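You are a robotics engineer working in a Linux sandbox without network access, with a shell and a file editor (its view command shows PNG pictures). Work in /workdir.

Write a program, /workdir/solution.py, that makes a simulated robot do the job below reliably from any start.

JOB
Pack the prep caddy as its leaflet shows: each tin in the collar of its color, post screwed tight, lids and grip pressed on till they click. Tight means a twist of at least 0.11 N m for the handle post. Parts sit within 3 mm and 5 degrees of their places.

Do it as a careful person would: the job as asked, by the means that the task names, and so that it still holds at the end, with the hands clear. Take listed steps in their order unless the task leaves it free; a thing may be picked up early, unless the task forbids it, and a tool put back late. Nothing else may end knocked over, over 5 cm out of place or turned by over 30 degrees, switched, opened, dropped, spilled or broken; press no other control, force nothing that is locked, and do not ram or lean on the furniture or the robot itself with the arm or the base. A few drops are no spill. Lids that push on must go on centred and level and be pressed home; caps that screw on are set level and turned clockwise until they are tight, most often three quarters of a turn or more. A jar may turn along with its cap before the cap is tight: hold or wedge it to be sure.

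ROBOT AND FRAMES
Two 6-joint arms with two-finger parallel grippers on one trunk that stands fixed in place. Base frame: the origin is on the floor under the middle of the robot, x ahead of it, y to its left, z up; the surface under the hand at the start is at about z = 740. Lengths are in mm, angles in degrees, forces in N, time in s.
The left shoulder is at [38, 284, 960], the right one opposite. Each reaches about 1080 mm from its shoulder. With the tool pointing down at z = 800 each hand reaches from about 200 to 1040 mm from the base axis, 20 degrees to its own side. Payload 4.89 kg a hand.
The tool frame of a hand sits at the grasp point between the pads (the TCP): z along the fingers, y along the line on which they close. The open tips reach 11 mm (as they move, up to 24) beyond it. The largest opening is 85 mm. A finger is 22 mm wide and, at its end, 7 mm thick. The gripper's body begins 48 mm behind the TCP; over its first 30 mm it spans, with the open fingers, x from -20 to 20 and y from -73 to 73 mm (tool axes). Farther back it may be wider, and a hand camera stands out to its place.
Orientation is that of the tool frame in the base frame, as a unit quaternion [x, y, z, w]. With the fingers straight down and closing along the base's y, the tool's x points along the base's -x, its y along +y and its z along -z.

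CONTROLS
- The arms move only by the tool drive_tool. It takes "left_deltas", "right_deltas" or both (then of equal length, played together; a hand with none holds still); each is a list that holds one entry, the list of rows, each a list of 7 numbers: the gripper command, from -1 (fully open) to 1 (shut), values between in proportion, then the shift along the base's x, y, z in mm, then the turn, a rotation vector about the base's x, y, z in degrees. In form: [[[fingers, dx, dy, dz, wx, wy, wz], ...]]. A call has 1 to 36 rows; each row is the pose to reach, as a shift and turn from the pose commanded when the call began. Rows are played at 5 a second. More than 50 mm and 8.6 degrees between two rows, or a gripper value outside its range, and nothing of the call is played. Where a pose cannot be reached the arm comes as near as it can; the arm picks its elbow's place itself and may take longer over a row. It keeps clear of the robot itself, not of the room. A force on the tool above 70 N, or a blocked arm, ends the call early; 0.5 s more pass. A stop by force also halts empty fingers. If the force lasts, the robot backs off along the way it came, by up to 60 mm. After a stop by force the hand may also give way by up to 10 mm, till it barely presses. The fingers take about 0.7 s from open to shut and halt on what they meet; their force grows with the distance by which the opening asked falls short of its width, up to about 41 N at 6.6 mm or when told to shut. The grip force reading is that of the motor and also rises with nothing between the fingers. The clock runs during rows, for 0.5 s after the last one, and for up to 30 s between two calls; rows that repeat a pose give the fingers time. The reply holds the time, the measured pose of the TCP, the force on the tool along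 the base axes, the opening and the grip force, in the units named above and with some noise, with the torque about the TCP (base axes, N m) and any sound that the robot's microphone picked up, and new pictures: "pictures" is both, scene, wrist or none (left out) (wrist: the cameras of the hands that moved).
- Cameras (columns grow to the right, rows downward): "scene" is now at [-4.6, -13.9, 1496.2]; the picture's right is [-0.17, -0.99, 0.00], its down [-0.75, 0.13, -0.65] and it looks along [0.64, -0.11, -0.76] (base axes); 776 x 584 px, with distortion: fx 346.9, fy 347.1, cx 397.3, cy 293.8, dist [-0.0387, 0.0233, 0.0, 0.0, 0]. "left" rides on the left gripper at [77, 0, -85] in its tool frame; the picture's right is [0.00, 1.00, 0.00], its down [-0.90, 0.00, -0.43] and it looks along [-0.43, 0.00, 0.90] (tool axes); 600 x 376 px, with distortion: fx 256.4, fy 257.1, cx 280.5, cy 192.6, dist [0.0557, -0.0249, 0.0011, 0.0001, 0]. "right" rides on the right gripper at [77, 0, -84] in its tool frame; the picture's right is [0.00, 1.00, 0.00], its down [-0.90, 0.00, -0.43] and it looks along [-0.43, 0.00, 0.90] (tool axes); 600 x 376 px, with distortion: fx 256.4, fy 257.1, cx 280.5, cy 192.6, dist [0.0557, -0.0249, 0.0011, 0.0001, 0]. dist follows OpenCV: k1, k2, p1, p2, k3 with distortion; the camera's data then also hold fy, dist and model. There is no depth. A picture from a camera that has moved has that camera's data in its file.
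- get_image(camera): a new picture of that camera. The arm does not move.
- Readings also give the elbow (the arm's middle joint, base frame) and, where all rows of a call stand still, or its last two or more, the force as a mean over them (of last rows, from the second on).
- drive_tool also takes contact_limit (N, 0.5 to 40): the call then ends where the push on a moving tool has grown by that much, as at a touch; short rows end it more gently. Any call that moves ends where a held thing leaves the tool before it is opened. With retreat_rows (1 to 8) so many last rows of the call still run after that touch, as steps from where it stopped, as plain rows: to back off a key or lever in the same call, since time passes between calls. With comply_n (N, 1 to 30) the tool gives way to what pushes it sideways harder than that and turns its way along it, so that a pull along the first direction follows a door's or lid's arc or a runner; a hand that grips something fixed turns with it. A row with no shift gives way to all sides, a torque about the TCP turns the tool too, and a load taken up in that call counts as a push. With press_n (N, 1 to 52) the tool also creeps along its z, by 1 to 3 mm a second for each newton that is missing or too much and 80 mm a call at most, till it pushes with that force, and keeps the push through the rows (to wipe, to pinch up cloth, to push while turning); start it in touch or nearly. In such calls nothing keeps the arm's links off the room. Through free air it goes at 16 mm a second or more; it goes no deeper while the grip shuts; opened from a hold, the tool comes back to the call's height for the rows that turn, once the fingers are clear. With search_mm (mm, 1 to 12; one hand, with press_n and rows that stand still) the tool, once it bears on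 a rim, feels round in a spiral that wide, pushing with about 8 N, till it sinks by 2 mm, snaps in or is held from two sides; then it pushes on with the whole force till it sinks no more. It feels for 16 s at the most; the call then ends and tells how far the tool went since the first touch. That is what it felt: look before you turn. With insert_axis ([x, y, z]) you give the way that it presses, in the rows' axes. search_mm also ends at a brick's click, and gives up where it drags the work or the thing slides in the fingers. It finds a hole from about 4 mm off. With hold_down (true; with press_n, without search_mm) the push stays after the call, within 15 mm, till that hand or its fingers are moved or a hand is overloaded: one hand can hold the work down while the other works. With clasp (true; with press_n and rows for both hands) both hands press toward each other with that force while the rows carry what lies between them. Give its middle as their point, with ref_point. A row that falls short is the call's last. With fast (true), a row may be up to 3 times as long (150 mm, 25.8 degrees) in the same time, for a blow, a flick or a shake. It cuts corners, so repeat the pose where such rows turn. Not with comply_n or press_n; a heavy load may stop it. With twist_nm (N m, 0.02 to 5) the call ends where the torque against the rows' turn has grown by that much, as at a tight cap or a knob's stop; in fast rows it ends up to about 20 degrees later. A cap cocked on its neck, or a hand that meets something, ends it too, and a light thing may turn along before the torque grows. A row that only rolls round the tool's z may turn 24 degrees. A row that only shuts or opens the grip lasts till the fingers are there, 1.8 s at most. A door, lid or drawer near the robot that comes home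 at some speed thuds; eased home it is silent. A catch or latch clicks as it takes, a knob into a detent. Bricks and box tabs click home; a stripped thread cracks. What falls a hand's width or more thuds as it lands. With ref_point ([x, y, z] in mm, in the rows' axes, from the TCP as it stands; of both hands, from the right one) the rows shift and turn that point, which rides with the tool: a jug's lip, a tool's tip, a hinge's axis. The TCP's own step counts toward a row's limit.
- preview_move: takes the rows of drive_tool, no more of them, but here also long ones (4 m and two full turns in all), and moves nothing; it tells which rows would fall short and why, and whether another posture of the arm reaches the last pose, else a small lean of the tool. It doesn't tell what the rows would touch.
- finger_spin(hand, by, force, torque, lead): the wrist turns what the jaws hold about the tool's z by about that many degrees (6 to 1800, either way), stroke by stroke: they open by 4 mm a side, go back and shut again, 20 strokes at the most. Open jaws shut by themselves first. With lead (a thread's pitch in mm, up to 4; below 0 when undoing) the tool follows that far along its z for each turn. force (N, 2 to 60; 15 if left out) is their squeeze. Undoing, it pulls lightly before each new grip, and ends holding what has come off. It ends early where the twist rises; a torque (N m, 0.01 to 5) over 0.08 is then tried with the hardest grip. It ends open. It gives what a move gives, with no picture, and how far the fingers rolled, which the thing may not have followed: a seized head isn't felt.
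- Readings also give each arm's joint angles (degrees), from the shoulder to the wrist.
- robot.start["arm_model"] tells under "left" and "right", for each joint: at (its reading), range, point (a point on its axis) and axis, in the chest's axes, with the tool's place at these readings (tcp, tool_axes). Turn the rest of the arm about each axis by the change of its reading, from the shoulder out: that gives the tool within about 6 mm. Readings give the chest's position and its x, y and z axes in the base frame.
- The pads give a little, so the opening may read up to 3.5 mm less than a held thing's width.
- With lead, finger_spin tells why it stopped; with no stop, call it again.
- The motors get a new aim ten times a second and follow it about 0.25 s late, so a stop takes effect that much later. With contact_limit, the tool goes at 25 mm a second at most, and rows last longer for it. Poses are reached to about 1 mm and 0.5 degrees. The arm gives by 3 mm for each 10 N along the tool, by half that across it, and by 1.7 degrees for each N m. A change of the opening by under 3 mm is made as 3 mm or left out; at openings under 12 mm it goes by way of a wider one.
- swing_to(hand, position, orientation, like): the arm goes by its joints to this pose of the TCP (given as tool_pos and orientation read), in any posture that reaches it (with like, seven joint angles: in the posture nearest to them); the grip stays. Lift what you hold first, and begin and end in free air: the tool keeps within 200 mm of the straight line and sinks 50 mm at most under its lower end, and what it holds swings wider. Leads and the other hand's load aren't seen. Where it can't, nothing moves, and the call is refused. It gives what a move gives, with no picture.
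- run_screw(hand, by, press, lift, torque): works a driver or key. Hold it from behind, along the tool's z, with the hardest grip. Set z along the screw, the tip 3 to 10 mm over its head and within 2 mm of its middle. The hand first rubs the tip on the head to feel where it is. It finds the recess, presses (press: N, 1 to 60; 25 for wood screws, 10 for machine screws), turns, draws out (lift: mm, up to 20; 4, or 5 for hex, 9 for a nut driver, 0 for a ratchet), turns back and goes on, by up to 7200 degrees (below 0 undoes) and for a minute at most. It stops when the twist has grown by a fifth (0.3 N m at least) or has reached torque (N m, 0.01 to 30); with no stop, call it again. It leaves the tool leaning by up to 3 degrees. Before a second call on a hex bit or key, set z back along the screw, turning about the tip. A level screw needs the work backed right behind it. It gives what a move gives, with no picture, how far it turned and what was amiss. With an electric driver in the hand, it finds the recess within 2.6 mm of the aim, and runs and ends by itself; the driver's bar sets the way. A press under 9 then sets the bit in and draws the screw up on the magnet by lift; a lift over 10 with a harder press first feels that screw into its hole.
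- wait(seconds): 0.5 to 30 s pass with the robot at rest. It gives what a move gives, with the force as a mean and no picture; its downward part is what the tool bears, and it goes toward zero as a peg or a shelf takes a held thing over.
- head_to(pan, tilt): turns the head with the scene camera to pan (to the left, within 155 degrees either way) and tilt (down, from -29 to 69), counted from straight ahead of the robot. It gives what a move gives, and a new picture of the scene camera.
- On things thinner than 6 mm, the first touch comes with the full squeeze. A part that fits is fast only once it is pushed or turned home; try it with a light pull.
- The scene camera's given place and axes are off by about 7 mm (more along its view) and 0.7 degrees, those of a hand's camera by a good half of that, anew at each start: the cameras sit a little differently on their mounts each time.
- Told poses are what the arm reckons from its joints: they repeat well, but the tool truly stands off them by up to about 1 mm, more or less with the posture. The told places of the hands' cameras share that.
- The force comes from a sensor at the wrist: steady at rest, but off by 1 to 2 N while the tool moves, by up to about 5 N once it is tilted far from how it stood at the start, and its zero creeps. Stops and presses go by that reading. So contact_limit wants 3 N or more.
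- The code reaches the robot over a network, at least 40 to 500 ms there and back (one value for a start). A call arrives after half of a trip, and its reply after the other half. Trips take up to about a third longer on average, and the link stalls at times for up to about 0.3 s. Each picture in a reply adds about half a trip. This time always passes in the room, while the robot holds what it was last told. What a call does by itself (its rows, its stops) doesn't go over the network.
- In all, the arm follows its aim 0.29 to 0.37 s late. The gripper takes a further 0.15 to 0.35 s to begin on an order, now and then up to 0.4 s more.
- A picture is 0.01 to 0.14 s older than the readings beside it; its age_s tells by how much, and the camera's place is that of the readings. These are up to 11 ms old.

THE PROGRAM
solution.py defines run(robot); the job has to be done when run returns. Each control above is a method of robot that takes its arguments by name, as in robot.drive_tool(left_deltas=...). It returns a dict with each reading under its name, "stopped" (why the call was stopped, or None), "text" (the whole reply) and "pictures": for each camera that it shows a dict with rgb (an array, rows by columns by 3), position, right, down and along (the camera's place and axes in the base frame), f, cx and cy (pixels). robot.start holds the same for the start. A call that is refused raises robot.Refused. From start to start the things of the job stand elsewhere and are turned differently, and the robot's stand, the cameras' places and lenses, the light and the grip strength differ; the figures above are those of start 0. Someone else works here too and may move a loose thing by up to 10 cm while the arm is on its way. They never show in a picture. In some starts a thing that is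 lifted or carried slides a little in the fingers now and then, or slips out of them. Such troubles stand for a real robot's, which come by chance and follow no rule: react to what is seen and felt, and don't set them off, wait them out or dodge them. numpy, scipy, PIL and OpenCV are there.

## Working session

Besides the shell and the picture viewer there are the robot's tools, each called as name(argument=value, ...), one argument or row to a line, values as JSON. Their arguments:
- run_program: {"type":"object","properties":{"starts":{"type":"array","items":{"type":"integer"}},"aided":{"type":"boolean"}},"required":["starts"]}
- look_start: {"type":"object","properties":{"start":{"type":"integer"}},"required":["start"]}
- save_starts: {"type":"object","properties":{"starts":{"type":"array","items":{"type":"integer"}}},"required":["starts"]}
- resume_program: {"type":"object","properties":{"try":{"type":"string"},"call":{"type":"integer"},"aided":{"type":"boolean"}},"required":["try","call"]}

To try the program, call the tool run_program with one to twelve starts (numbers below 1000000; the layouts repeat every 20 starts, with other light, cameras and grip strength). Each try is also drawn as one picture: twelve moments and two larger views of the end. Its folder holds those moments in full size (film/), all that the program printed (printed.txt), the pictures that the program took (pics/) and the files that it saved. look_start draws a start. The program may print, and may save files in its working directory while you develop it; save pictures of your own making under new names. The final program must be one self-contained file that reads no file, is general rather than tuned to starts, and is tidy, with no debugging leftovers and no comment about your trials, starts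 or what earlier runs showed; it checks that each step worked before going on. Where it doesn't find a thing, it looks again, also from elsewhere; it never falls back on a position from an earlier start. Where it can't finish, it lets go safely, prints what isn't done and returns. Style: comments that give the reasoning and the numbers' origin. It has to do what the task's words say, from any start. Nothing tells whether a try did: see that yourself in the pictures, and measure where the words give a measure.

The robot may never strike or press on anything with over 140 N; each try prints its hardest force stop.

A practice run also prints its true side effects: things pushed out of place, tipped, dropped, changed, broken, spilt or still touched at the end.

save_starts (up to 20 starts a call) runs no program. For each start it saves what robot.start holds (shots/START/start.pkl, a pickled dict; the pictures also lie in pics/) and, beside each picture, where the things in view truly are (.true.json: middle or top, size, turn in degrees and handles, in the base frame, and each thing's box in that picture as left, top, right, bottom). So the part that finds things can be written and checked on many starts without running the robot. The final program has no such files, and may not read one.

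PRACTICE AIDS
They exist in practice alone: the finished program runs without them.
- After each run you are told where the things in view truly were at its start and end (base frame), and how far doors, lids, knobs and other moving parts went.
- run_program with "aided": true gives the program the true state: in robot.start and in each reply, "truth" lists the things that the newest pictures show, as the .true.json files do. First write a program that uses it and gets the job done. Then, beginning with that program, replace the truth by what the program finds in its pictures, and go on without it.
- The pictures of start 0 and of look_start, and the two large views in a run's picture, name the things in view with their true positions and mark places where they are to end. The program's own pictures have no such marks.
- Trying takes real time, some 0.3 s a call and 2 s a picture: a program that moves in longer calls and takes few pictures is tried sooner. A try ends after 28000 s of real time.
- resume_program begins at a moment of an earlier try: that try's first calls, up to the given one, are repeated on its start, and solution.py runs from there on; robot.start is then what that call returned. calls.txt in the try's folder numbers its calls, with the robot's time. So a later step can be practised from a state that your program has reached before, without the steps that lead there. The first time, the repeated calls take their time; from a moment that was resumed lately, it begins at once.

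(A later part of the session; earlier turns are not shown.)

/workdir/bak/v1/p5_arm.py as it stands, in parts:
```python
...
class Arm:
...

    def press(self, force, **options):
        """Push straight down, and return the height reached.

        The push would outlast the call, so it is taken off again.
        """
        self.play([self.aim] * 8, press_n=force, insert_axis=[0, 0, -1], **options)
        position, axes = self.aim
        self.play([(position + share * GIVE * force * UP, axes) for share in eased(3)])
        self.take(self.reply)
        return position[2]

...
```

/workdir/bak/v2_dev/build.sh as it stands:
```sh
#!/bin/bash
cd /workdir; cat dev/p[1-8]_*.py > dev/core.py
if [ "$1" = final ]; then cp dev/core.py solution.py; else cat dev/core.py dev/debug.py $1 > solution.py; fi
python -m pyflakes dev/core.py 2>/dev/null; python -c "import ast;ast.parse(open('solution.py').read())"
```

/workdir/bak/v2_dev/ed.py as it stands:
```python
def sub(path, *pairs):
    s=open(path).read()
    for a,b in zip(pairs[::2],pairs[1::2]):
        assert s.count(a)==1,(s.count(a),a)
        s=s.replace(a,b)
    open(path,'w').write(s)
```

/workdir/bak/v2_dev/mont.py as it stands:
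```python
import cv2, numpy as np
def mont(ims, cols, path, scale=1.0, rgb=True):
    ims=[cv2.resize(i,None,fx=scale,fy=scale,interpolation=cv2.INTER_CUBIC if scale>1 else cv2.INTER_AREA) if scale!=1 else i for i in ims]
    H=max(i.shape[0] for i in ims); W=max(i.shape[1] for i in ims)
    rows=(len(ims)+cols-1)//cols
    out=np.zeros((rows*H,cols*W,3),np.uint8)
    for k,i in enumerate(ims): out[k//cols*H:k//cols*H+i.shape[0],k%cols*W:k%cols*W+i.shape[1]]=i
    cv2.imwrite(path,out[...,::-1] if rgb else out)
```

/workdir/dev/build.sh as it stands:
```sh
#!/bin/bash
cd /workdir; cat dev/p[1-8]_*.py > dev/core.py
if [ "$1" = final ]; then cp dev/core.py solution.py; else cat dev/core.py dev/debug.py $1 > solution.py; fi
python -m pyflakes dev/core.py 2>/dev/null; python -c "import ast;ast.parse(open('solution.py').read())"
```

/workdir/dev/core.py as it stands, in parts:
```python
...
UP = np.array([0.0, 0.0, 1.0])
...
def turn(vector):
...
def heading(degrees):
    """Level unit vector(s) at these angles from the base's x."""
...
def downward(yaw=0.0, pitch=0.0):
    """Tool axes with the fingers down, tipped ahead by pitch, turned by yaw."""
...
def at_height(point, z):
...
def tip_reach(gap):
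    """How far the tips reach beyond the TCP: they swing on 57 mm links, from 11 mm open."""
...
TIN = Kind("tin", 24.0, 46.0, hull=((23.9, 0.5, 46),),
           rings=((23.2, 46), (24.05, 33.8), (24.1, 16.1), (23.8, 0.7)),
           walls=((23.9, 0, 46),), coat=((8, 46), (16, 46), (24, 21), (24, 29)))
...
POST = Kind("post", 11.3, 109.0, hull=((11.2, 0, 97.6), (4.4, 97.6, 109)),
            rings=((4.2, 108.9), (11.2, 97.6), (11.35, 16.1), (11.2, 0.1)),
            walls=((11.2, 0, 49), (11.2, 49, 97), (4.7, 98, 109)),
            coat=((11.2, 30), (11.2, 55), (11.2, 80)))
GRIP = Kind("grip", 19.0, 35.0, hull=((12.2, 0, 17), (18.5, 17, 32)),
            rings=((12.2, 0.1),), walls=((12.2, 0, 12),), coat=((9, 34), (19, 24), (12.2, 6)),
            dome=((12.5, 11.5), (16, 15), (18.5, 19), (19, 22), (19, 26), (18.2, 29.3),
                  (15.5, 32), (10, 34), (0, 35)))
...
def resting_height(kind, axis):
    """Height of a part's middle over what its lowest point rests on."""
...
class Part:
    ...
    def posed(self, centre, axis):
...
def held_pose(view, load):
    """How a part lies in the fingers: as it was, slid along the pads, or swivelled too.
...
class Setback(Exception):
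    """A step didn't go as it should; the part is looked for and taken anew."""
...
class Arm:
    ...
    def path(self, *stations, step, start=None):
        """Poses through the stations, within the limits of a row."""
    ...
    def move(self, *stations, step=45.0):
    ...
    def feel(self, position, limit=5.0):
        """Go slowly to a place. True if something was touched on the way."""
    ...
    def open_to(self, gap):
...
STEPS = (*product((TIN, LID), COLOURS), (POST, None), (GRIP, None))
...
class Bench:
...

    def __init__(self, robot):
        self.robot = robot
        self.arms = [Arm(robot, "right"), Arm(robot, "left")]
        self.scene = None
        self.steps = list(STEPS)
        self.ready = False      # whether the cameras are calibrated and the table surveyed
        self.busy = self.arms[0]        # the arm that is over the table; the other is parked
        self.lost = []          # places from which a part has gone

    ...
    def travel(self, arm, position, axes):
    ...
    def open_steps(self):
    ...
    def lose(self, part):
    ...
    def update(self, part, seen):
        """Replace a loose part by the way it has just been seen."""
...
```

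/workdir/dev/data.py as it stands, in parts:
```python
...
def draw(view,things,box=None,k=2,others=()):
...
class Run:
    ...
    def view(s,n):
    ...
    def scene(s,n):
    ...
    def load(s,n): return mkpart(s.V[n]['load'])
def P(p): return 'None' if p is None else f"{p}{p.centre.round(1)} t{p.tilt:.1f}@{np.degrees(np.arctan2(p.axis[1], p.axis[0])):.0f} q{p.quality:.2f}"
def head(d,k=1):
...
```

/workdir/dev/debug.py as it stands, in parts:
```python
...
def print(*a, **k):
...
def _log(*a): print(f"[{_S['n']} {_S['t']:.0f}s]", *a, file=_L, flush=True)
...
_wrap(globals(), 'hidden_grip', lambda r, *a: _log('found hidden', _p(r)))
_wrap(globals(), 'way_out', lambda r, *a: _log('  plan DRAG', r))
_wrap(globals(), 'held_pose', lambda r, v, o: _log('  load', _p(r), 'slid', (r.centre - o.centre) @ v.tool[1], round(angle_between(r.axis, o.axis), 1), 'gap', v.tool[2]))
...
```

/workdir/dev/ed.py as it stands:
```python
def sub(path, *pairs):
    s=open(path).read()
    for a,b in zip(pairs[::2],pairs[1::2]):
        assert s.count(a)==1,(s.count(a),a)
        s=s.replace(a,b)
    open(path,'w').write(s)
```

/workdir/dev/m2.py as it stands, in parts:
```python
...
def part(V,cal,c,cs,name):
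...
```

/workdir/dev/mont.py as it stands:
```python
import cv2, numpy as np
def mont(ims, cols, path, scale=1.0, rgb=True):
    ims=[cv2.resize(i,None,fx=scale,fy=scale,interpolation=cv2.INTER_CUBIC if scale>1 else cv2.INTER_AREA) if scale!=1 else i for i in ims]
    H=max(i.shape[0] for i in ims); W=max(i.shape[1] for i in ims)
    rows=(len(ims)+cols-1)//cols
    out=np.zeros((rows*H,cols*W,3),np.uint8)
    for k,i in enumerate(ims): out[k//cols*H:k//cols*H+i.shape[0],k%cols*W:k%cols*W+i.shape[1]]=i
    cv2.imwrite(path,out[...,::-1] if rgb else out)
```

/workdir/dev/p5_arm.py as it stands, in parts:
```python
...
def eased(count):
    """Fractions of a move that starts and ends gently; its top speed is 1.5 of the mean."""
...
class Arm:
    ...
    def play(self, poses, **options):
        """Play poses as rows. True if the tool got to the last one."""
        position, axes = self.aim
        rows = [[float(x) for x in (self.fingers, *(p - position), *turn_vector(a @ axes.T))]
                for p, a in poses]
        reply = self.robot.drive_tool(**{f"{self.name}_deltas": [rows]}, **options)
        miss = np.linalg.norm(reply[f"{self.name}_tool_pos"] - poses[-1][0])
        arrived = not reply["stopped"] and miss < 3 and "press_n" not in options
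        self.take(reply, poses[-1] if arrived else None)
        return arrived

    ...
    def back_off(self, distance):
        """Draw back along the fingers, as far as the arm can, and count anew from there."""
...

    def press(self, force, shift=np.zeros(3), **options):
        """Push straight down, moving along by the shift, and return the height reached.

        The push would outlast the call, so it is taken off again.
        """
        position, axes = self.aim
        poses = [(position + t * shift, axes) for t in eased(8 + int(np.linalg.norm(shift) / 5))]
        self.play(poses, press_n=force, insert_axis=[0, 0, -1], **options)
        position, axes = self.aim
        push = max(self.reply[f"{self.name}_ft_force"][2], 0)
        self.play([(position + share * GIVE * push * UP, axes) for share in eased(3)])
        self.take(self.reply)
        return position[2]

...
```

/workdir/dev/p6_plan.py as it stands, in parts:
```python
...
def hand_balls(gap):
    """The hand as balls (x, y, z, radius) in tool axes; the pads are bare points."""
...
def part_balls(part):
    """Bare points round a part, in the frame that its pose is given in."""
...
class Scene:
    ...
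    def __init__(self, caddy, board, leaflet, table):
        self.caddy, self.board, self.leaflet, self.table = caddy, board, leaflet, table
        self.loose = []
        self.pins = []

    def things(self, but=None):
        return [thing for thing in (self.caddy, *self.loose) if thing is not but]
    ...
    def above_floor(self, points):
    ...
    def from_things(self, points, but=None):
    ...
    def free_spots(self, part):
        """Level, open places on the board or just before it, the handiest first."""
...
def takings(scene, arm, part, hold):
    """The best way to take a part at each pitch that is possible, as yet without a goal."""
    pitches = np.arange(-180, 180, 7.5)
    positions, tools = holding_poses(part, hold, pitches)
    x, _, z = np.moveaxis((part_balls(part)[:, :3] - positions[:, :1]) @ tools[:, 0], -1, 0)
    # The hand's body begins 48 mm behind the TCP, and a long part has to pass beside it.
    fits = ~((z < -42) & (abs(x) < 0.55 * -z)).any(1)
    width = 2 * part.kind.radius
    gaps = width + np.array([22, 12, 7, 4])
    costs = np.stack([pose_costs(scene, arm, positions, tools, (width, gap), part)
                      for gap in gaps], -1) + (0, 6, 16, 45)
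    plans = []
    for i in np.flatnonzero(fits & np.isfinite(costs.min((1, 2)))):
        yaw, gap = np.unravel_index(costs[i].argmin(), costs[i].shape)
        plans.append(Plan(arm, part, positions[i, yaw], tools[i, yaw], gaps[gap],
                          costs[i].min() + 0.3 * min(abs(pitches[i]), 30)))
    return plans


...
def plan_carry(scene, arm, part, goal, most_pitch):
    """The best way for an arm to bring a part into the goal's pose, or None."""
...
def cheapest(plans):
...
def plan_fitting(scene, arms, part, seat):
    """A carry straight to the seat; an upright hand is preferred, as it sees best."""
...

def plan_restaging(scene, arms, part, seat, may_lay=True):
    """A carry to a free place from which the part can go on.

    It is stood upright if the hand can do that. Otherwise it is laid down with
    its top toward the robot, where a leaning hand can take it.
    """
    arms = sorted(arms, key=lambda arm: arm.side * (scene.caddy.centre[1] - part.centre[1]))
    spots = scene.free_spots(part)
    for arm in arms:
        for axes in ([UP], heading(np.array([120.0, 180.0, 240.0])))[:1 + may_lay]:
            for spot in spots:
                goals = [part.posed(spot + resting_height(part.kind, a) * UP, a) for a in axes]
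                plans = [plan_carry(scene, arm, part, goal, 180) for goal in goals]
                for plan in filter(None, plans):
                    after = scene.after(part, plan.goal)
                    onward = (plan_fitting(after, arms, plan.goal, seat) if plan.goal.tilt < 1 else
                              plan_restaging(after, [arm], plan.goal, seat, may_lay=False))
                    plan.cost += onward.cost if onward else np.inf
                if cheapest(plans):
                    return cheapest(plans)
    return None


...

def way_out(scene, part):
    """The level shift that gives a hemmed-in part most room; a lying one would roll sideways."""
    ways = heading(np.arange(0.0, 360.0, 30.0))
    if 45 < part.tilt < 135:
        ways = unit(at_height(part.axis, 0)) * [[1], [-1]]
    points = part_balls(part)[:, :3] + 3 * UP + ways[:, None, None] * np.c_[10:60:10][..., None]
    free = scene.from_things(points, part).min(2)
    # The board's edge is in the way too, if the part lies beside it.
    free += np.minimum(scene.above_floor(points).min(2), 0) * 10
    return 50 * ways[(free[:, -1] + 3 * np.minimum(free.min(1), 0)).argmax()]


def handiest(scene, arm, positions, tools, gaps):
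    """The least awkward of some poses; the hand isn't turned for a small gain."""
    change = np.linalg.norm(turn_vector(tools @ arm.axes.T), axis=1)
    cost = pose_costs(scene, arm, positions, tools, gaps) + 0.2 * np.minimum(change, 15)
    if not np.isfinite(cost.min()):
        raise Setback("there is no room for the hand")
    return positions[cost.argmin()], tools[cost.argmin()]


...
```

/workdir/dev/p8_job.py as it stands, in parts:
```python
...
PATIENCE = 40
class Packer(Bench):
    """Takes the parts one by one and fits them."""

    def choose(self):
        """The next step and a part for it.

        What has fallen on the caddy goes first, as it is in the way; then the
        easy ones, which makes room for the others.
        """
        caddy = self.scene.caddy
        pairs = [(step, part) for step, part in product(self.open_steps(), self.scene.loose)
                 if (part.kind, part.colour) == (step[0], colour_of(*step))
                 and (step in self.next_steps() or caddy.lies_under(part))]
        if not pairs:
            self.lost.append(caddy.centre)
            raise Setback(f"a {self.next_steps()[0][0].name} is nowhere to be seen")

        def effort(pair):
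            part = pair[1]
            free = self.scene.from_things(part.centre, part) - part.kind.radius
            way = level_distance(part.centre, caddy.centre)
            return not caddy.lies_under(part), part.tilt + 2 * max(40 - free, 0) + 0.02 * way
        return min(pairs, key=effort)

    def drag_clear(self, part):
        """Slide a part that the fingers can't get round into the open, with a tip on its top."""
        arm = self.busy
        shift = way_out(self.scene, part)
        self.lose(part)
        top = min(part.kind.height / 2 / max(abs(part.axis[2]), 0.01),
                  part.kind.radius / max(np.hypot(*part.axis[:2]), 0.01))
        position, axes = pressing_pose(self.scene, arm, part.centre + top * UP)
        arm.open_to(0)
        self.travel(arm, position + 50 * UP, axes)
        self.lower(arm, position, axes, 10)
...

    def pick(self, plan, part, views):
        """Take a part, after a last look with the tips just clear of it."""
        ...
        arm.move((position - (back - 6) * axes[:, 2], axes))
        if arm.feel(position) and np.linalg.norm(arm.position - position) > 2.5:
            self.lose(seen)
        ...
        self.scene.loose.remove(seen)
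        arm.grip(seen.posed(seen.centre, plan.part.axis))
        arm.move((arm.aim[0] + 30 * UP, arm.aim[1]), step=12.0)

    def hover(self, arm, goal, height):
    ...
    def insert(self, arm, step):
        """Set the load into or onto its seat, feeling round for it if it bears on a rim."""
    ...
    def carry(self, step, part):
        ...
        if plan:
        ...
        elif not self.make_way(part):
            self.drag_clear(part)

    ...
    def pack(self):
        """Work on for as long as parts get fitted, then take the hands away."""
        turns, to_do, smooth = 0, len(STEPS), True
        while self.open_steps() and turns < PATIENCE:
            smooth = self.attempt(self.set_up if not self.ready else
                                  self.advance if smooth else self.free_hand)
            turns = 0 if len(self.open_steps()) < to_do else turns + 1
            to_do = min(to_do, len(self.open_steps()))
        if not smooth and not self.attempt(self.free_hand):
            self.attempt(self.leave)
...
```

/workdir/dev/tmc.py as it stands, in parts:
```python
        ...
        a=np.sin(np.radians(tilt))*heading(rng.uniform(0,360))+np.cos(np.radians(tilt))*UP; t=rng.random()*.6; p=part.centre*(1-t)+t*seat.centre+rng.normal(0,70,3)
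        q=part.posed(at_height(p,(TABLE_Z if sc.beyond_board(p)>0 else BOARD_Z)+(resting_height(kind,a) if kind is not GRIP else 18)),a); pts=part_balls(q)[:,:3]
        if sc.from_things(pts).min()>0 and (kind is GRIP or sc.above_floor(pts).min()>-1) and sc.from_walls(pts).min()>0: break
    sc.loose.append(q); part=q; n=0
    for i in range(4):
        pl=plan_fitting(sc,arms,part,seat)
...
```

```bash
cd /workdir && python - <<'E'
import sys; sys.path.insert(0,'dev')
from ed import sub
sub('dev/p6_plan.py','''        self.pins = []
''','''        self.pins = []
        self.snags = []         # tool poses in which taking a part has failed
''','''    plans = []
    for i in np.flatnonzero''','''    for position, axes in scene.snags:
        # A trace over 2.85 means a turn of under 22 degrees.
        alike = (tools * axes).sum((2, 3)) > 2.85
        costs[alike & (np.linalg.norm(positions - position, axis=2) < 15)] = np.inf
    plans = []
    for i in np.flatnonzero''')
sub('dev/p8_job.py','''        if arm.feel(position) and np''','''        self.scene.snags.append((position, axes))
        if arm.feel(position) and np''','''plan.part.axis))
''','''plan.part.axis))
        self.scene.snags.pop()
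''')
E
cat dev/xwell.py > /tmp/x.py; cat >> /tmp/x.py <<'E'
_D.update(tin=0, lid=0, post=0, grip=1); PATIENCE = 18
_G = {'tin': 1, 'lid': 1, 'post': 1}; _pm = plan_moving
def plan_moving(scene, arms, part, *a):
    if _G.get(part.kind.name) and (part.kind is not POST or part.tilt > 45):
        _G[part.kind.name] -= 1
        if part.kind is TIN: scene.caddy = replace(scene.caddy, centre=scene.caddy.centre + [-25, 18, 0], yaw=scene.caddy.yaw + 20)
        return None
    return _pm(scene, arms, part, *a)
_P = {'n': 1}; _ins2 = Packer.insert
def _lay(s, arm, step):
    if step[0] is POST and _P['n']:
        _P['n'] = 0; arm.move((arm.aim[0] + [-110, -70, 10], turn([25, 0, 0]) @ arm.aim[1])); arm.open_to(arm.gap + 20); _log('DROP post'); raise Setback('forced drop')
    return _ins2(s, arm, step)
Packer.insert = _lay
E
dev/build.sh /tmp/x.py
```

```text
(no output)
```

run_program(
  starts=[53,48],
  aided=true,
)

```text
start 53: the program ran to its end; ended at 3659 s after 911 calls; force stops 0; side effects: pc post on the floor; picture: runs/017_start53/film.png
truly, at the start (base frame, mm): tin of diced onion middle [581.0, 373.0, 775.0], turned 92.0 degrees; tin of diced poblano middle [711.0, 181.0, 775.0], turned 156.0 degrees; tin of diced chile middle [652.0, 265.0, 775.0], turned -114.0 degrees; tin of white beans middle [736.0, 334.0, 775.0], turned -62.0 degrees; tin of minced garlic middle [575.0, 164.0, 775.0], turned -157.0 degrees; window lid middle [513.0, -153.0, 758.0], turned -4.0 degrees; window lid middle [519.0, -242.0, 758.0], turned -81.0 degrees; window lid middle [629.0, -326.0, 758.0], turned -121.0 degrees; window lid middle [505.0, -335.0, 758.0], turned 178.0 degrees; window lid middle [752.0, -328.0, 758.0], turned -49.0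 degrees; handle post middle [708.0, -155.0, 806.0], turned -90.0 degrees; ball grip middle [632.0, -155.0, 769.0], turned 104.0 degrees; prep caddy middle [623.0, 5.0, 767.0], turned -90.0 degrees; bamboo prep board middle [623.0, 5.0, 752.0], turned -90.0 degrees; caddy leaflet middle [868.0, 5.0, 873.0], turned -90.0 degrees
truly, at the end (base frame, mm): tin of diced onion middle [558.0, 5.0, 791.0], turned 93.0 degrees; tin of diced poblano middle [604.0, -57.0, 791.0], turned 155.0 degrees; tin of diced chile middle [677.0, -34.0, 791.0], turned -116.0 degrees; tin of white beans middle [677.0, 45.0, 791.0], turned -62.0 degrees; tin of minced garlic middle [604.0, 69.0, 791.0], turned -157.0 degrees; window lid middle [677.0, 45.0, 811.0], turned -4.0 degrees; window lid middle [604.0, 69.0, 811.0], turned -81.0 degrees; window lid middle [558.0, 5.0, 811.0], turned -119.0 degrees; window lid middle [677.0, -34.0, 811.0], turned 178.0 degrees; window lid middle [604.0, -57.0, 811.0], turned -49.0 degrees; ball grip middle [632.0, -155.0, 769.0], turned 104.0 degrees
Not done: the post.

start 48: the program ran to its end; ended at 3695 s after 910 calls; force stops 0; side effects: pc post on the floor; picture: runs/017_start48/film.png
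truly, at the start (base frame, mm): tin of diced onion middle [572.0, 321.0, 775.0], turned 28.0 degrees; tin of diced poblano middle [748.0, 175.0, 775.0], turned -90.0 degrees; tin of diced chile middle [546.0, 235.0, 775.0], turned 168.0 degrees; tin of white beans middle [795.0, 330.0, 775.0], turned 30.0 degrees; tin of minced garlic middle [634.0, 171.0, 775.0], turned 44.0 degrees; window lid middle [588.0, -165.0, 758.0], turned -90.0 degrees; window lid middle [548.0, -245.0, 758.0], turned -2.0 degrees; window lid middle [521.0, -170.0, 754.0], turned -95.0 degrees; window lid middle [626.0, -358.0, 758.0], turned 26.0 degrees; window lid middle [784.0, -310.0, 758.0], turned -63.0 degrees; handle post middle [758.0, -155.0, 806.0], turned -90.0 degrees; ball grip middle [689.0, -210.0, 769.0], turned -109.0 degrees; prep caddy middle [673.0, 5.0, 767.0], turned -90.0 degrees; bamboo prep board middle [673.0, 5.0, 752.0], turned -90.0 degrees
truly, at the end (base frame, mm): tin of diced onion middle [607.0, 5.0, 791.0], turned 28.0 degrees; tin of diced poblano middle [653.0, -57.0, 791.0], turned -90.0 degrees; tin of diced chile middle [727.0, -34.0, 791.0], turned 171.0 degrees; tin of white beans middle [727.0, 45.0, 791.0], turned 29.0 degrees; tin of minced garlic middle [653.0, 68.0, 791.0], turned 44.0 degrees; window lid middle [727.0, 45.0, 811.0], turned -90.0 degrees; window lid middle [727.0, -34.0, 811.0], turned -2.0 degrees; window lid middle [653.0, 68.0, 811.0], turned -95.0 degrees; window lid middle [653.0, -57.0, 811.0], turned 26.0 degrees; window lid middle [607.0, 5.0, 811.0], turned -66.0 degrees; ball grip middle [689.0, -210.0, 769.0], turned -109.0 degrees
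Not done: the post.
```

```bash
cd /workdir; for s in 53 48; do grep -E -A0 "DROP|SETBACK|DRAG|found [1-9]|press_n': 5}|leant" runs/017_start$s/log.txt | sed -E "s/ [0-9]+s\]/]/; s/ +/ /g; s/\['.*//" | cut -c1-120 | sed -n 2,16p; echo; done
```

```text
--
[54] plan DRAG [-50. 0. 0.]
--
[59] l {'press_n': 5} [660.5, 180.6, 823.4] F [0.0, 0.2, -0.2] gap 0.0 
[68] found 1 of 1 in 3 green tin[688. 180.1 782.7] t45.0@-178 q0.78
--
[85] SETBACK the caddy isn't seen where it was 
--
[178] plan DRAG [ -0. -50. 0.]
--
[183] r {'press_n': 5} [629.4, -376.5, 785.8] F [-0.1, 0.0, -0.3] gap 0.0 
[192] found 1 of 1 in 3 lid[ 631.4 -339.1 758. ] t0.0@-100 q0.60
--
[323] DROP post
[323] SETBACK forced drop 

--
[55] plan DRAG [ 0. 50. 0.]
--
[60] l {'press_n': 5} [747.8, 225.0, 811.0] F [-0.1, 0.2, -0.1] gap 0.0 
[69] found 1 of 1 in 3 green tin[747.8 175. 775. ] t0.0@-65 q0.75
--
[86] SETBACK the caddy isn't seen where it was 
--
[113] SETBACK the red tin is no longer where it was 
[121] found 1 of 1 in 3 red tin[631.9 278.6 775. ] t0.0@-140 q0.77
--
[188] plan DRAG [ 25. -43.3 0. ]
--
[193] r {'press_n': 5} [809.6, -353.9, 786.9] F [-1.3, -0.7, 2.6] gap 0.0 
[202] found 1 of 1 in 3 lid[ 790.5 -315.2 758. ] t0.0@-46 q0.62
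```

```bash
cd /workdir && python - <<'E'
import sys; sys.path.insert(0,'dev')
from ed import sub
s=open('dev/p6_plan.py').read(); a=s.index('def way_out'); b=s.index('def handiest')
open('dev/p6_plan.py','w').write(s[:a]+'''def plan_push(scene, arm, part):
    """A pose for the shut fingers beside a hemmed-in part, and the push that frees it most."""
    points = part_balls(part)[:, :3]
    yaws = np.arange(0.0, 360.0, 30.0)
    if 45 < part.tilt < 135:
        # Pushed from the side, a lying part would roll away.
        yaws = np.degrees(np.arctan2(part.axis[1], part.axis[0])) + np.array([0, 180])
    pushes = []
    for yaw, about in product(yaws, (0, 180)):
        way, axes = heading(yaw), downward(yaw + about)
        shifts = np.c_[0:70:10] * way
        # The knuckles stand out by 19 mm, 8 more than the pads. A low push doesn't tip it.
        behind = ((points - part.centre) @ way).min() - 21
        start = at_height(part.centre + behind * way,
                          max(part.floor + 4, part.centre[2] - 8) + tip_reach(0))
        room = scene.room(arm, start + shifts, np.array([axes] * len(shifts)), hand_balls(0), part)
        track = points + 3 * UP + shifts[1:-1, None]
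        # The board's edge is in the way too, if the part lies beside it.
        free = (scene.from_things(track, part).min(1)
                + 10 * np.minimum(scene.above_floor(track).min(1), 0))
        if room.min() > 1:
            pushes.append((free[-1] + 3 * min(free.min(), 0), start, axes, shifts[-1]))
    if not pushes:
        raise Setback(f"the fingers can't get at the {part}")
    return max(pushes, key=lambda push: push[0])[1:]


'''+s[b:])
s=open('dev/p8_job.py').read(); a=s.index('    def drag_clear'); b=s.index('    def pick')
open('dev/p8_job.py','w').write(s[:a]+'''    def push_clear(self, part):
        """Slide a part that the fingers can't get round into the open."""
        arm = self.busy
        position, axes, shift = plan_push(self.scene, arm, part)
        arm.open_to(0)
        self.travel(arm, position + 55 * UP, axes)
        self.lose(part)
        arm.feel(position)
        arm.feel(arm.aim[0] + shift)
        arm.back_off(55)

'''+s[b:])
sub('dev/p8_job.py','self.drag_clear(part)','self.push_clear(part)',
'''    def choose(self):''','''    def __init__(self, robot):
        super().__init__(robot)
        self.patience = PATIENCE

    def choose(self):''','''            self.lost.append(caddy.centre)
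''','''            # Three searches of the whole table are enough.
            self.patience -= PATIENCE // 3
            self.lost.append(caddy.centre)
''','''        turns, to_do, smooth = 0, len(STEPS), True
        while self.open_steps() and turns < PATIENCE:
''','''        to_do, smooth = len(STEPS), True
        while self.open_steps() and self.patience > 0:
''','''            turns = 0 if len(self.open_steps()) < to_do else turns + 1
            to_do = min(to_do, len(self.open_steps()))
''','''            self.patience -= 1
            if len(self.open_steps()) < to_do:
                to_do, self.patience = len(self.open_steps()), PATIENCE
''')
sub('dev/p5_arm.py','''    def press(self, force, shift=np.zeros(3), **options):
        """Push straight down, moving along by the shift, and return the height reached.
''','''    def press(self, force, **options):
        """Push straight down, and return the height reached.
''','''        position, axes = self.aim
        poses = [(position + t * shift, axes) for t in eased(8 + int(np.linalg.norm(shift) / 5))]
        self.play(poses, press_n''','''        self.play([self.aim] * 8, press_n''')
sub('dev/debug.py',"'way_out', lambda r, *a: _log('  plan DRAG', r))","'plan_push', lambda r, *a: _log('  plan DRAG', r[0], r[2]))")
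s=open('dev/tmc.py').read(); a=s.index('    for i in range(4):')
open('dev/tmc.py','w').write(s[:a].replace('if kind is not GRIP else 18','')+'''    res=''; pts0=sc.from_things(pts,q).min()
    for i in range(5):
        pl=plan_moving(sc,arms,part,seat,True)
        if pl and pl.goal is seat: break
        if pl: res+='r'; sc.loose[-1]=part=pl.goal; continue
        try: sh=plan_push(sc,arms[int(part.centre[1]>sc.caddy.centre[1])],part)[2]
        except Setback: res+='NO'; break
        res+='p'; sc.loose[-1]=part=part.posed(part.centre+sh*5/6,part.axis)
    C[kind.name,tilt,res]+=1
    if 'p' in res or 'NO' in res: print(s,P(q),(q.centre-sc.caddy.centre)[:2].round(),'free',pts0.round(),res,flush=True)
    if time.process_time()>500: break
print(sorted(C.items(),key=str))
''')
E
dev/build.sh; export OMP_NUM_THREADS=1; (timeout 575 python dev/tmc.py 1 600 & timeout 575 python dev/tmc.py 2 600; wait)
```

```text
4 lid[815.9 -81.4 758. ] t180.0@135 q0.00 [  43. -136.] free 4.0 NO
[(('grip', 100, ''), 4), (('grip', 100, 'r'), 4), (('grip', 72, ''), 8), (('lid', 180, 'r'), 9), (('post', 90, ''), 5), (('post', 90, 'r'), 4), (('tin', 180, 'r'), 9), (('tin', 90, ''), 9)]
[(('grip', 100, ''), 7), (('grip', 100, 'r'), 2), (('grip', 72, ''), 9), (('lid', 180, 'NO'), 1), (('lid', 180, 'r'), 9), (('post', 90, ''), 7), (('post', 90, 'r'), 2), (('tin', 180, 'r'), 10), (('tin', 90, ''), 6), (('tin', 90, 'r'), 4)]
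```

```bash
cd /workdir && python - <<'E'
import sys; sys.path.insert(0,'dev')
from ed import sub
s=open('dev/p6_plan.py').read(); a=s.index('def plan_restaging'); b=s.index('def plan_moving')
s=s[:a]+'''# Axes for a part that is put down on its way, each at most one carry from the one before:
# upright; lying with its top toward the robot, where a leaning hand can take it; on its head.
STAGES = ([UP], heading(np.array([120.0, 180.0, 240.0])), [-UP])


def plan_restaging(scene, arms, part, seat, stages=STAGES):
    """A carry to a free place, into the first of the stages from which the part can go on."""
    arms = sorted(arms, key=lambda arm: arm.side * (scene.caddy.centre[1] - part.centre[1]))
    for arm, (stage, axes), spot in product(arms, enumerate(stages), scene.free_spots(part)):
        goals = [part.posed(spot + resting_height(part.kind, axis) * UP, axis) for axis in axes]
        plans = [plan_carry(scene, arm, part, goal, 180) for goal in goals]
        for plan in filter(None, plans):
            after = scene.after(part, plan.goal)
            onward = (plan_restaging(after, [arm], plan.goal, seat, STAGES[:stage]) if stage
                      else plan_fitting(after, arms, plan.goal, seat))
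            plan.cost += onward.cost if onward else np.inf
        if cheapest(plans):
            return cheapest(plans)
    return None


'''+s[b:]
s=s.replace('may_lay=False','STAGES[:1]')
open('dev/p6_plan.py','w').write(s)
sub('dev/p6_plan.py','''    for yaw, about in product(yaws, (0, 180)):
''','''    # The tips stand out by 13 mm from the tool's axis, the knuckles by 32.
    for yaw, about, lead in product(yaws, range(0, 360, 45), (16, 36)):
''','''        shifts = np.c_[0:70:10] * way
        # The knuckles stand out by 19 mm, 8 more than the pads. A low push doesn't tip it.
        behind = ((points - part.centre) @ way).min() - 21
''','''        shifts = np.linspace(0, lead + 35, 6)[:, None] * way
        behind = ((points - part.centre) @ way).min() - lead
        # A low push doesn't tip the part over.
''','''shifts[1:-1, None]''','''np.linspace(9, 45, 5)[:, None, None] * way''',
'''        if room.min() > 1:
''','''        if min(*room, *scene.room(arm, start[None], axes[None], hand_balls(0))) > 1:
''')
E
dev/build.sh; export OMP_NUM_THREADS=1; sed -i 's/process_time()>500/process_time()>400/; s/\[it%6\]/[eval(sys.argv[3])]/' dev/tmc.py; (timeout 575 python dev/tmc.py 3 600 '1+it%2' & timeout 575 python dev/tmc.py 4 600 '[0,3,3,4][it%4]'; wait)
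```

```text
[(('grip', 72, ''), 8), (('grip', 72, 'r'), 1), (('post', 90, ''), 14), (('post', 90, 'r'), 6), (('tin', 90, ''), 9), (('tin', 90, 'r'), 1)]
[(('lid', 180, 'r'), 13), (('lid', 180, 'rr'), 1), (('tin', 180, 'r'), 15)]
```

```bash
cd /workdir; sed -i '/^_P = {/,$d' /tmp/x.py; sed -i 's/PATIENCE = 18/PATIENCE = 24/; /yaw=scene.caddy.yaw + 20/d' /tmp/x.py; dev/build.sh /tmp/x.py; tail -8 solution.py
```

```text
    if not str(a[0]).startswith('Setback'): _print(*a, **k)
_D.update(tin=0, lid=0, post=0, grip=1); PATIENCE = 24
_G = {'tin': 1, 'lid': 1, 'post': 1}; _pm = plan_moving
def plan_moving(scene, arms, part, *a):
    if _G.get(part.kind.name) and (part.kind is not POST or part.tilt > 45):
        _G[part.kind.name] -= 1
        return None
    return _pm(scene, arms, part, *a)
```

run_program(
  starts=[53,48],
  aided=true,
)

```text
start 53: the program ran to its end; ended at 732 s after 359 calls; force stops 0; side effects: none; picture: runs/018_start53/film.png
truly, at the start (base frame, mm): tin of diced onion middle [581.0, 373.0, 775.0], turned 92.0 degrees; tin of diced poblano middle [711.0, 181.0, 775.0], turned 156.0 degrees; tin of diced chile middle [652.0, 265.0, 775.0], turned -114.0 degrees; tin of white beans middle [736.0, 334.0, 775.0], turned -62.0 degrees; tin of minced garlic middle [575.0, 164.0, 775.0], turned -157.0 degrees; window lid middle [513.0, -153.0, 758.0], turned -4.0 degrees; window lid middle [519.0, -242.0, 758.0], turned -81.0 degrees; window lid middle [629.0, -326.0, 758.0], turned -121.0 degrees; window lid middle [505.0, -335.0, 758.0], turned 178.0 degrees; window lid middle [752.0, -328.0, 758.0], turned -49.0 degrees; handle post middle [708.0, -155.0, 806.0], turned -90.0 degrees; ball grip middle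 [632.0, -155.0, 769.0], turned 104.0 degrees; prep caddy middle [623.0, 5.0, 767.0], turned -90.0 degrees; bamboo prep board middle [623.0, 5.0, 752.0], turned -90.0 degrees; caddy leaflet middle [868.0, 5.0, 873.0], turned -90.0 degrees
truly, at the end (base frame, mm): 
Not done: the lid of the red collar.

start 48: the program ran to its end; ended at 1241 s after 472 calls; force stops 0; side effects: none; picture: runs/018_start48/film.png
truly, at the start (base frame, mm): tin of diced onion middle [572.0, 321.0, 775.0], turned 28.0 degrees; tin of diced poblano middle [748.0, 175.0, 775.0], turned -90.0 degrees; tin of diced chile middle [546.0, 235.0, 775.0], turned 168.0 degrees; tin of white beans middle [795.0, 330.0, 775.0], turned 30.0 degrees; tin of minced garlic middle [634.0, 171.0, 775.0], turned 44.0 degrees; window lid middle [588.0, -165.0, 758.0], turned -90.0 degrees; window lid middle [548.0, -245.0, 758.0], turned -2.0 degrees; window lid middle [521.0, -170.0, 754.0], turned -95.0 degrees; window lid middle [626.0, -358.0, 758.0], turned 26.0 degrees; window lid middle [784.0, -310.0, 758.0], turned -63.0 degrees; handle post middle [758.0, -155.0, 806.0], turned -90.0 degrees; ball grip middle [689.0, -210.0, 769.0], turned -109.0 degrees; prep caddy middle [673.0, 5.0, 767.0], turned -90.0 degrees; bamboo prep board middle [673.0, 5.0, 752.0], turned -90.0 degrees
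truly, at the end (base frame, mm): tin of diced onion middle [607.0, 5.0, 791.0], turned 27.0 degrees; tin of diced poblano middle [653.0, -59.0, 791.0], turned -91.0 degrees; tin of diced chile middle [727.0, -34.0, 791.0], turned 168.0 degrees; tin of white beans middle [727.0, 44.0, 791.0], turned 29.0 degrees; tin of minced garlic middle [653.0, 67.0, 791.0], turned 44.0 degrees; window lid middle [727.0, 44.0, 811.0], turned -90.0 degrees; window lid middle [727.0, -34.0, 811.0], turned -1.0 degrees; window lid middle [653.0, 67.0, 811.0], turned -95.0 degrees; window lid middle [607.0, 5.0, 811.0], turned 25.0 degrees; window lid middle [653.0, -59.0, 811.0], turned -66.0 degrees; handle post middle [673.0, 5.0, 823.0], turned -84.0 degrees; ball grip middle [673.0, 5.0, 884.0], turned 121.0 degrees
The caddy is packed.
```

```bash
cd /workdir; for s in 53 48; do grep -E "DROP|SETBACK|DRAG|MAKE|found [1-9h]|leant|seated.*tin" runs/018_start$s/log.txt | sed -E "s/ [0-9]+s\]/]/; s/ +/ /g" | grep -vE "seated.* 0\.[5-9]" | cut -c1-170 | sed -n 2,13p; echo; done; sed -n '/DRAG/,$p' runs/018_start53/log.txt | awk '/DRAG/{c++} c==2' | head -14 | cut -c1-330
```

```text
[56] plan MAKE WAY None
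[56] plan DRAG [750.6 181. 791.5] [-51. 0. 0.]
[68] found 1 of 1 in 3 green tin[663.1 179.2 775. ] t0.0@-127 q0.72
[151] plan MAKE WAY None
[151] plan DRAG [ 629.6 -284.8 780.5] [ -0. -51. 0.]
[164] found 1 of 1 in 3 lid[ 629.2 -374.7 753.5] t19.0@-87 q0.66
[229] SETBACK the lid keeps shifting in the fingers ['carry', '_drop_insert', 'insert', 'hover']
[240] SETBACK nothing was met on the way down ['attempt', 'free_hand', 'set_down', 'lower']
[245] SETBACK nothing was met on the way down ['attempt', 'free_hand', 'set_down', 'lower']
[250] SETBACK nothing was met on the way down ['attempt', 'free_hand', 'set_down', 'lower']
[255] SETBACK nothing was met on the way down ['attempt', 'free_hand', 'set_down', 'lower']
[260] SETBACK nothing was met on the way down ['attempt', 'free_hand', 'set_down', 'lower']

[55] plan MAKE WAY None
[55] plan DRAG [747.4 134.7 791.5] [ 0. 51. 0.]
[67] found 1 of 1 in 3 green tin[747.7 220.7 775. ] t0.0@-123 q0.76
[150] plan MAKE WAY None
[150] plan DRAG [ 763.1 -273.8 780.5] [ 25.5 -44.2 0. ]
[162] found 1 of 1 in 3 lid[ 807.5 -351.4 754.7] t20.2@-37 q0.64
[328] DROP grip [682.6 -26.7 915.9]
[328] SETBACK forced drop ['attempt', 'advance', 'carry', '_drop_insert']
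[391] found hidden grip[682.8 -25.4 787. ] t0.0@0 q0.00
[391] plan MAKE WAY green tin[652.4 -58.1 792.5] t0.0@0 q0.00

[151 354s]   plan DRAG [ 629.6 -284.8  780.5] [ -0. -51.   0.]
[153 364s]   LOSE lid[ 629.6 -327.5  758. ] t0.0@166 q0.54
[154 369s]      r {'contact_limit': 5.0} [629.9, -284.3, 780.4] F [-0.3, 0.3, 0.1] gap 0.0 
[155 373s]      r {'contact_limit': 5.0} [629.7, -335.5, 780.3] F [-0.1, -0.5, -0.3] gap 0.0 
[164 398s] found 1 of 1 in 3 lid[ 629.2 -374.7  753.5] t19.0@-87 q0.66
[164 398s] found 0 of 0 in 3 
[164 398s] STEP lid purple lid[ 752.5 -329.4  758. ] t0.0@-41 q0.65
[166 404s]   seen lid[ 752.8 -329.3  758. ] t0.0@-21 q0.56 d [0.4 0.  0. ]
[166 404s]   plan right lean0 yaw-0 gap 76.0 cost 22  
[169 409s]   seen lid[ 752.8 -329.6  758. ] t0.0@-22 q0.69 d [-0.  -0.2 -0. ]
[171 413s]      r {'contact_limit': 5.0} [753.0, -329.6, 774.7] F [-0.1, -0.5, 0.4] gap 76.2 
[175 424s]   load lid[555.3   4.8 834.2] t0.1@137 q0.69 slid [ 0.5 -0.3 -0.3] 0.2 gap 53.6
[175 424s]   caddy [624.1   3.6 768. ] 179.7 0.66
[177 428s]      r {'contact_limit': 5.0} [558.8, 4.1, 829.9] F [-1.1, -0.4, 0.2] gap 53.6 TOUCH 
```

```bash
cd /workdir; cat > dev/span.sh <<'E'
#!/bin/bash
awk -v a=$2 -v b=$3 '{n=substr($1,2)+0} n>=a&&n<=b' /workdir/runs/$1/log.txt | grep -v "found 0 of 0" | sed -E "s/ [0-9]+s\]/]/; s/ +/ /g" | cut -c1-${4:-130}
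E
chmod +x dev/span.sh; dev/span.sh 018_start53 208 241; tail -6 runs/018_start53/log.txt | cut -c1-170; python - <<'E'
import sys; sys.path.insert(0,'dev')
from data import *
r=Run('018_start53'); ns=[n for n in r.V if 214<n<240 and r.V[n]['load']][:4]; ims=[]
for n in ns:
    v=r.view(n); L=r.load(n); h=held_pose(v,L); print(n,P(L),P(h),[(t['centre'],t['tilt']) for t in r.V[n]['truth'] if 'lid' in t['name'] and t['centre'][2]>815])
    ims.append(draw(v,[h],box=90,k=2))
mont(ims,4,'/tmp/a.png')
E
```

```text
[208] r {'press_n': 25, 'comply_n': 3} [603.6, -58.4, 840.1] F [-2.4, -0.7, 26.1] gap 0.0 heard: snap
[211] caddy [624.7 3.7 768. ] 179.7 0.67
[211] seated lid 0.62
[211] STEP lid red lid[ 513.7 -153.4 758. ] t0.0@76 q0.45
[214] seen lid[ 514. -153.9 758. ] t0.0@-179 q0.54 d [ 0.2 -0.5 0. ]
[214] plan right lean0 yaw0 gap 76.0 cost 22 
[217] seen lid[ 513.9 -153.9 758. ] t0.0@-24 q0.56 d [-0. 0. -0.]
[219] r {'contact_limit': 5.0} [514.0, -153.8, 774.5] F [0.0, -0.1, 1.1] gap 76.2 
[223] load lid[670.6 -34.8 803.8] t0.8@2 q0.40 slid [ 7.2 0.2 30.8] 0.8 gap 54.8
[223] caddy [624.7 4.6 768. ] 180.1 0.71
[225] load lid[672.2 -33.9 801.4] t1.2@4 q0.46 slid [ 6.1 -0.1 32.2] 0.8 gap 54.8
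[225] caddy [624.6 4.2 768. ] 180.0 0.73
[227] load lid[671.3 -34.5 807.8] t0.5@6 q0.50 slid [ 7.4 -0.1 25.7] 0.5 gap 54.8
[227] caddy [624.8 4.4 768. ] 180.0 0.72
[229] load lid[672.6 -34.6 804.1] t0.2@12 q0.56 slid [ 6.4 -0. 29.8] 0.2 gap 54.8
[229] caddy [624.7 4.5 768. ] 179.9 0.72
[229] SETBACK the lid keeps shifting in the fingers ['carry', '_drop_insert', 'insert', 'hover']
[231] load lid[438.7 -95.7 786.1] t0.1@-136 q0.09 slid [-16.5 -0. -14.6] 0.1 gap 54.8
[233] load lid[434.7 -95.6 785.8] t0.1@-140 q0.10 slid [-12.2 -0. -14.1] 0.0 gap 54.8
[235] load lid[430.3 -95.8 785.9] t0.2@-165 q0.10 slid [ -8. -0. -14.3] 0.1 gap 54.0
[237] load lid[423.6 -95.7 770.8] t0.2@-165 q0.02 slid [-0. -0. -0.] 0.0 gap 54.0
[239] r {'contact_limit': 5.0} [410.7, -95.7, 833.1] F [-0.3, 0.1, 0.3] gap 54.0 
[240] r {'contact_limit': 5.0} [410.4, -95.7, 825.3] F [-0.1, -0.2, 0.3] gap 54.0 
[240] SETBACK nothing was met on the way down ['attempt', 'free_hand', 'set_down', 'lower']
[352 717s]   load lid[422.5 -96.1 771.2] t0.3@36 q0.03 slid [0.1 0.  0. ] 0.0 gap 54.0
[354 722s]      r {'contact_limit': 5.0} [407.0, -95.7, 818.1] F [-0.4, 0.2, -0.1] gap 54.0 
[355 723s]      r {'contact_limit': 5.0} [407.3, -95.8, 811.6] F [-0.4, 0.0, 0.3] gap 54.0 
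[355 723s]   SETBACK nothing was met on the way down ['attempt', 'free_hand', 'set_down', 'lower']
[356 726s]      r {'contact_limit': 5.0} [407.0, -95.9, 823.5] F [-0.2, 0.7, -1.2] gap 54.0 
[359 732s] END cpu 104 pics 93
223 lid[677.7 -35.1 834.6] t0.0@180 q0.56 lid[670.6 -34.8 803.8] t0.8@2 q0.40 [([676.0, -35.0, 876.0], 6)]
225 lid[678.  -33.8 833.6] t0.4@5 q0.40 lid[672.2 -33.9 801.4] t1.2@4 q0.46 [([683.0, -34.0, 906.0], 7)]
227 lid[678.  -34.4 833.7] t0.1@70 q0.46 lid[671.3 -34.5 807.8] t0.5@6 q0.50 [([687.0, -34.0, 938.0], 8)]
229 lid[677.9 -34.6 834.2] t0.1@60 q0.50 lid[672.6 -34.6 804.1] t0.2@12 q0.56 [([692.0, -34.0, 965.0], 9)]
```

View /tmp/a.png

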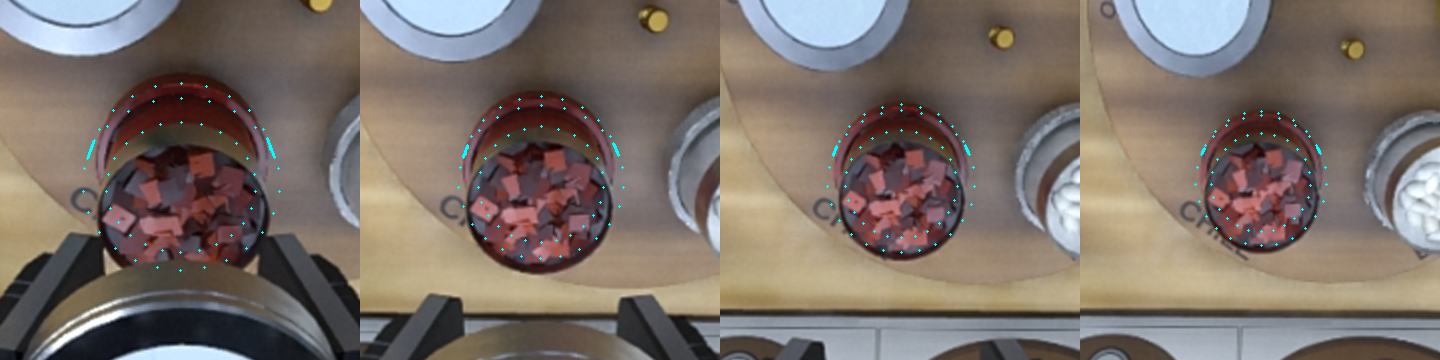

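```bash
cd /workdir && python - <<'E'
import sys; sys.path.insert(0,'dev')
from data import *
r=Run('018_start53'); ims=[]
for n in (217,223,237):
    v=r.view(n); ims.append(v.rgb)
    for t in r.V[n]['truth']:
        if 'lid' in t['name'] and np.linalg.norm(t['centre']-v.tool[0])<60: print(n,((t['centre']-v.tool[0])@v.tool[1]).round(1),t['tilt'],v.tool[2])
mont(ims,3,'/tmp/a.png',0.8)
E
grep -h "slid" runs/0{09,1}*/log.txt | python3 -c "
import sys,re
for l in sys.stdin:
    m=re.search(r'load (\D+)\[.*q([\d.-]+) slid \[(.*)\] ([\d.]+) gap ([\d.]+)',l)
    if m and max(abs(float(x)) for x in m.group(3).split())>3 and float(m.group(2))>0.3: print(m.group(1).split()[-1],m.group(2),' '.join(m.group(3).split()),'a',m.group(4),end='; ')
"
```

```text
217 [ 1.1  0.8 32.8] 0 76.2
223 [  1.8   0.1 -24.7] 6 54.8
237 [  1.4  -0.2 -24.7] 9 54.0
tin 0.83 -0.1 -0.4 6.1 a 0.5; tin 0.54 14.8 0.2 10.2 a 17.5; tin 0.59 -13.3 0.5 8.3 a 6.9; tin 0.69 2.4 0.1 -4.8 a 10.2; tin 0.78 -3.4 -0. 5.1 a 1.2; lid 0.71 -0.1 -0.2 -6.5 a 0.8; tin 0.80 -3.8 -0.1 -0.8 a 6.6; tin 0.78 -4.9 -0.4 6.9 a 0.3; tin 0.82 -4. 0.2 9.3 a 6.6; lid 0.74 -2.4 0. 4.1 a 0.7; lid 0.70 -3.1 0. 4.9 a 0.4; lid 0.72 -3.3 0.1 4.9 a 0.8; lid 0.72 -3.1 0.1 4.6 a 0.6; lid 0.71 -2.7 -0.1 4.4 a 0.7; lid 0.73 -2.5 0. 4. a 0.7; lid 0.62 -11. -0. 19.7 a 2.0; lid 0.64 8.7 0. -12.3 a 0.5; lid 0.72 -4. 0.1 5.9 a 0.6; lid 0.69 -4.2 0.1 6.3 a 0.5; lid 0.71 -3.1 0.1 4.6 a 0.5; lid 0.69 -3.4 -0. 5. a 0.3; tin 0.79 -0.6 -0.1 4.9 a 0.2; tin 0.81 -0.7 0.5 4.9 a 2.7; tin 0.77 -2.6 0.4 5.6 a 0.3; tin 0.82 -0.2 0.3 7.2 a 1.9; tin 0.83 -0. 0.4 4.4 a 2.4; post 0.57 3.4 -0.8 32.4 a 11.7; lid 0.65 0.7 -0.1 -5.2 a 0.5; tin 0.71 3. 0.2 20.2 a 0.6; tin 0.76 -3.2 0.6 -0.2 a 0.3; tin 0.75 -3.2 0.3 0.9 a 0.1; tin 0.82 -0.4 0.1 4.2 a 0.0; lid 0.40 7.2 0.2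 30.8 a 0.8; lid 0.46 6.1 -0.1 32.2 a 0.8; lid 0.50 7.4 -0.1 25.7 a 0.5; lid 0.56 6.4 -0. 29.8 a 0.2; 
```

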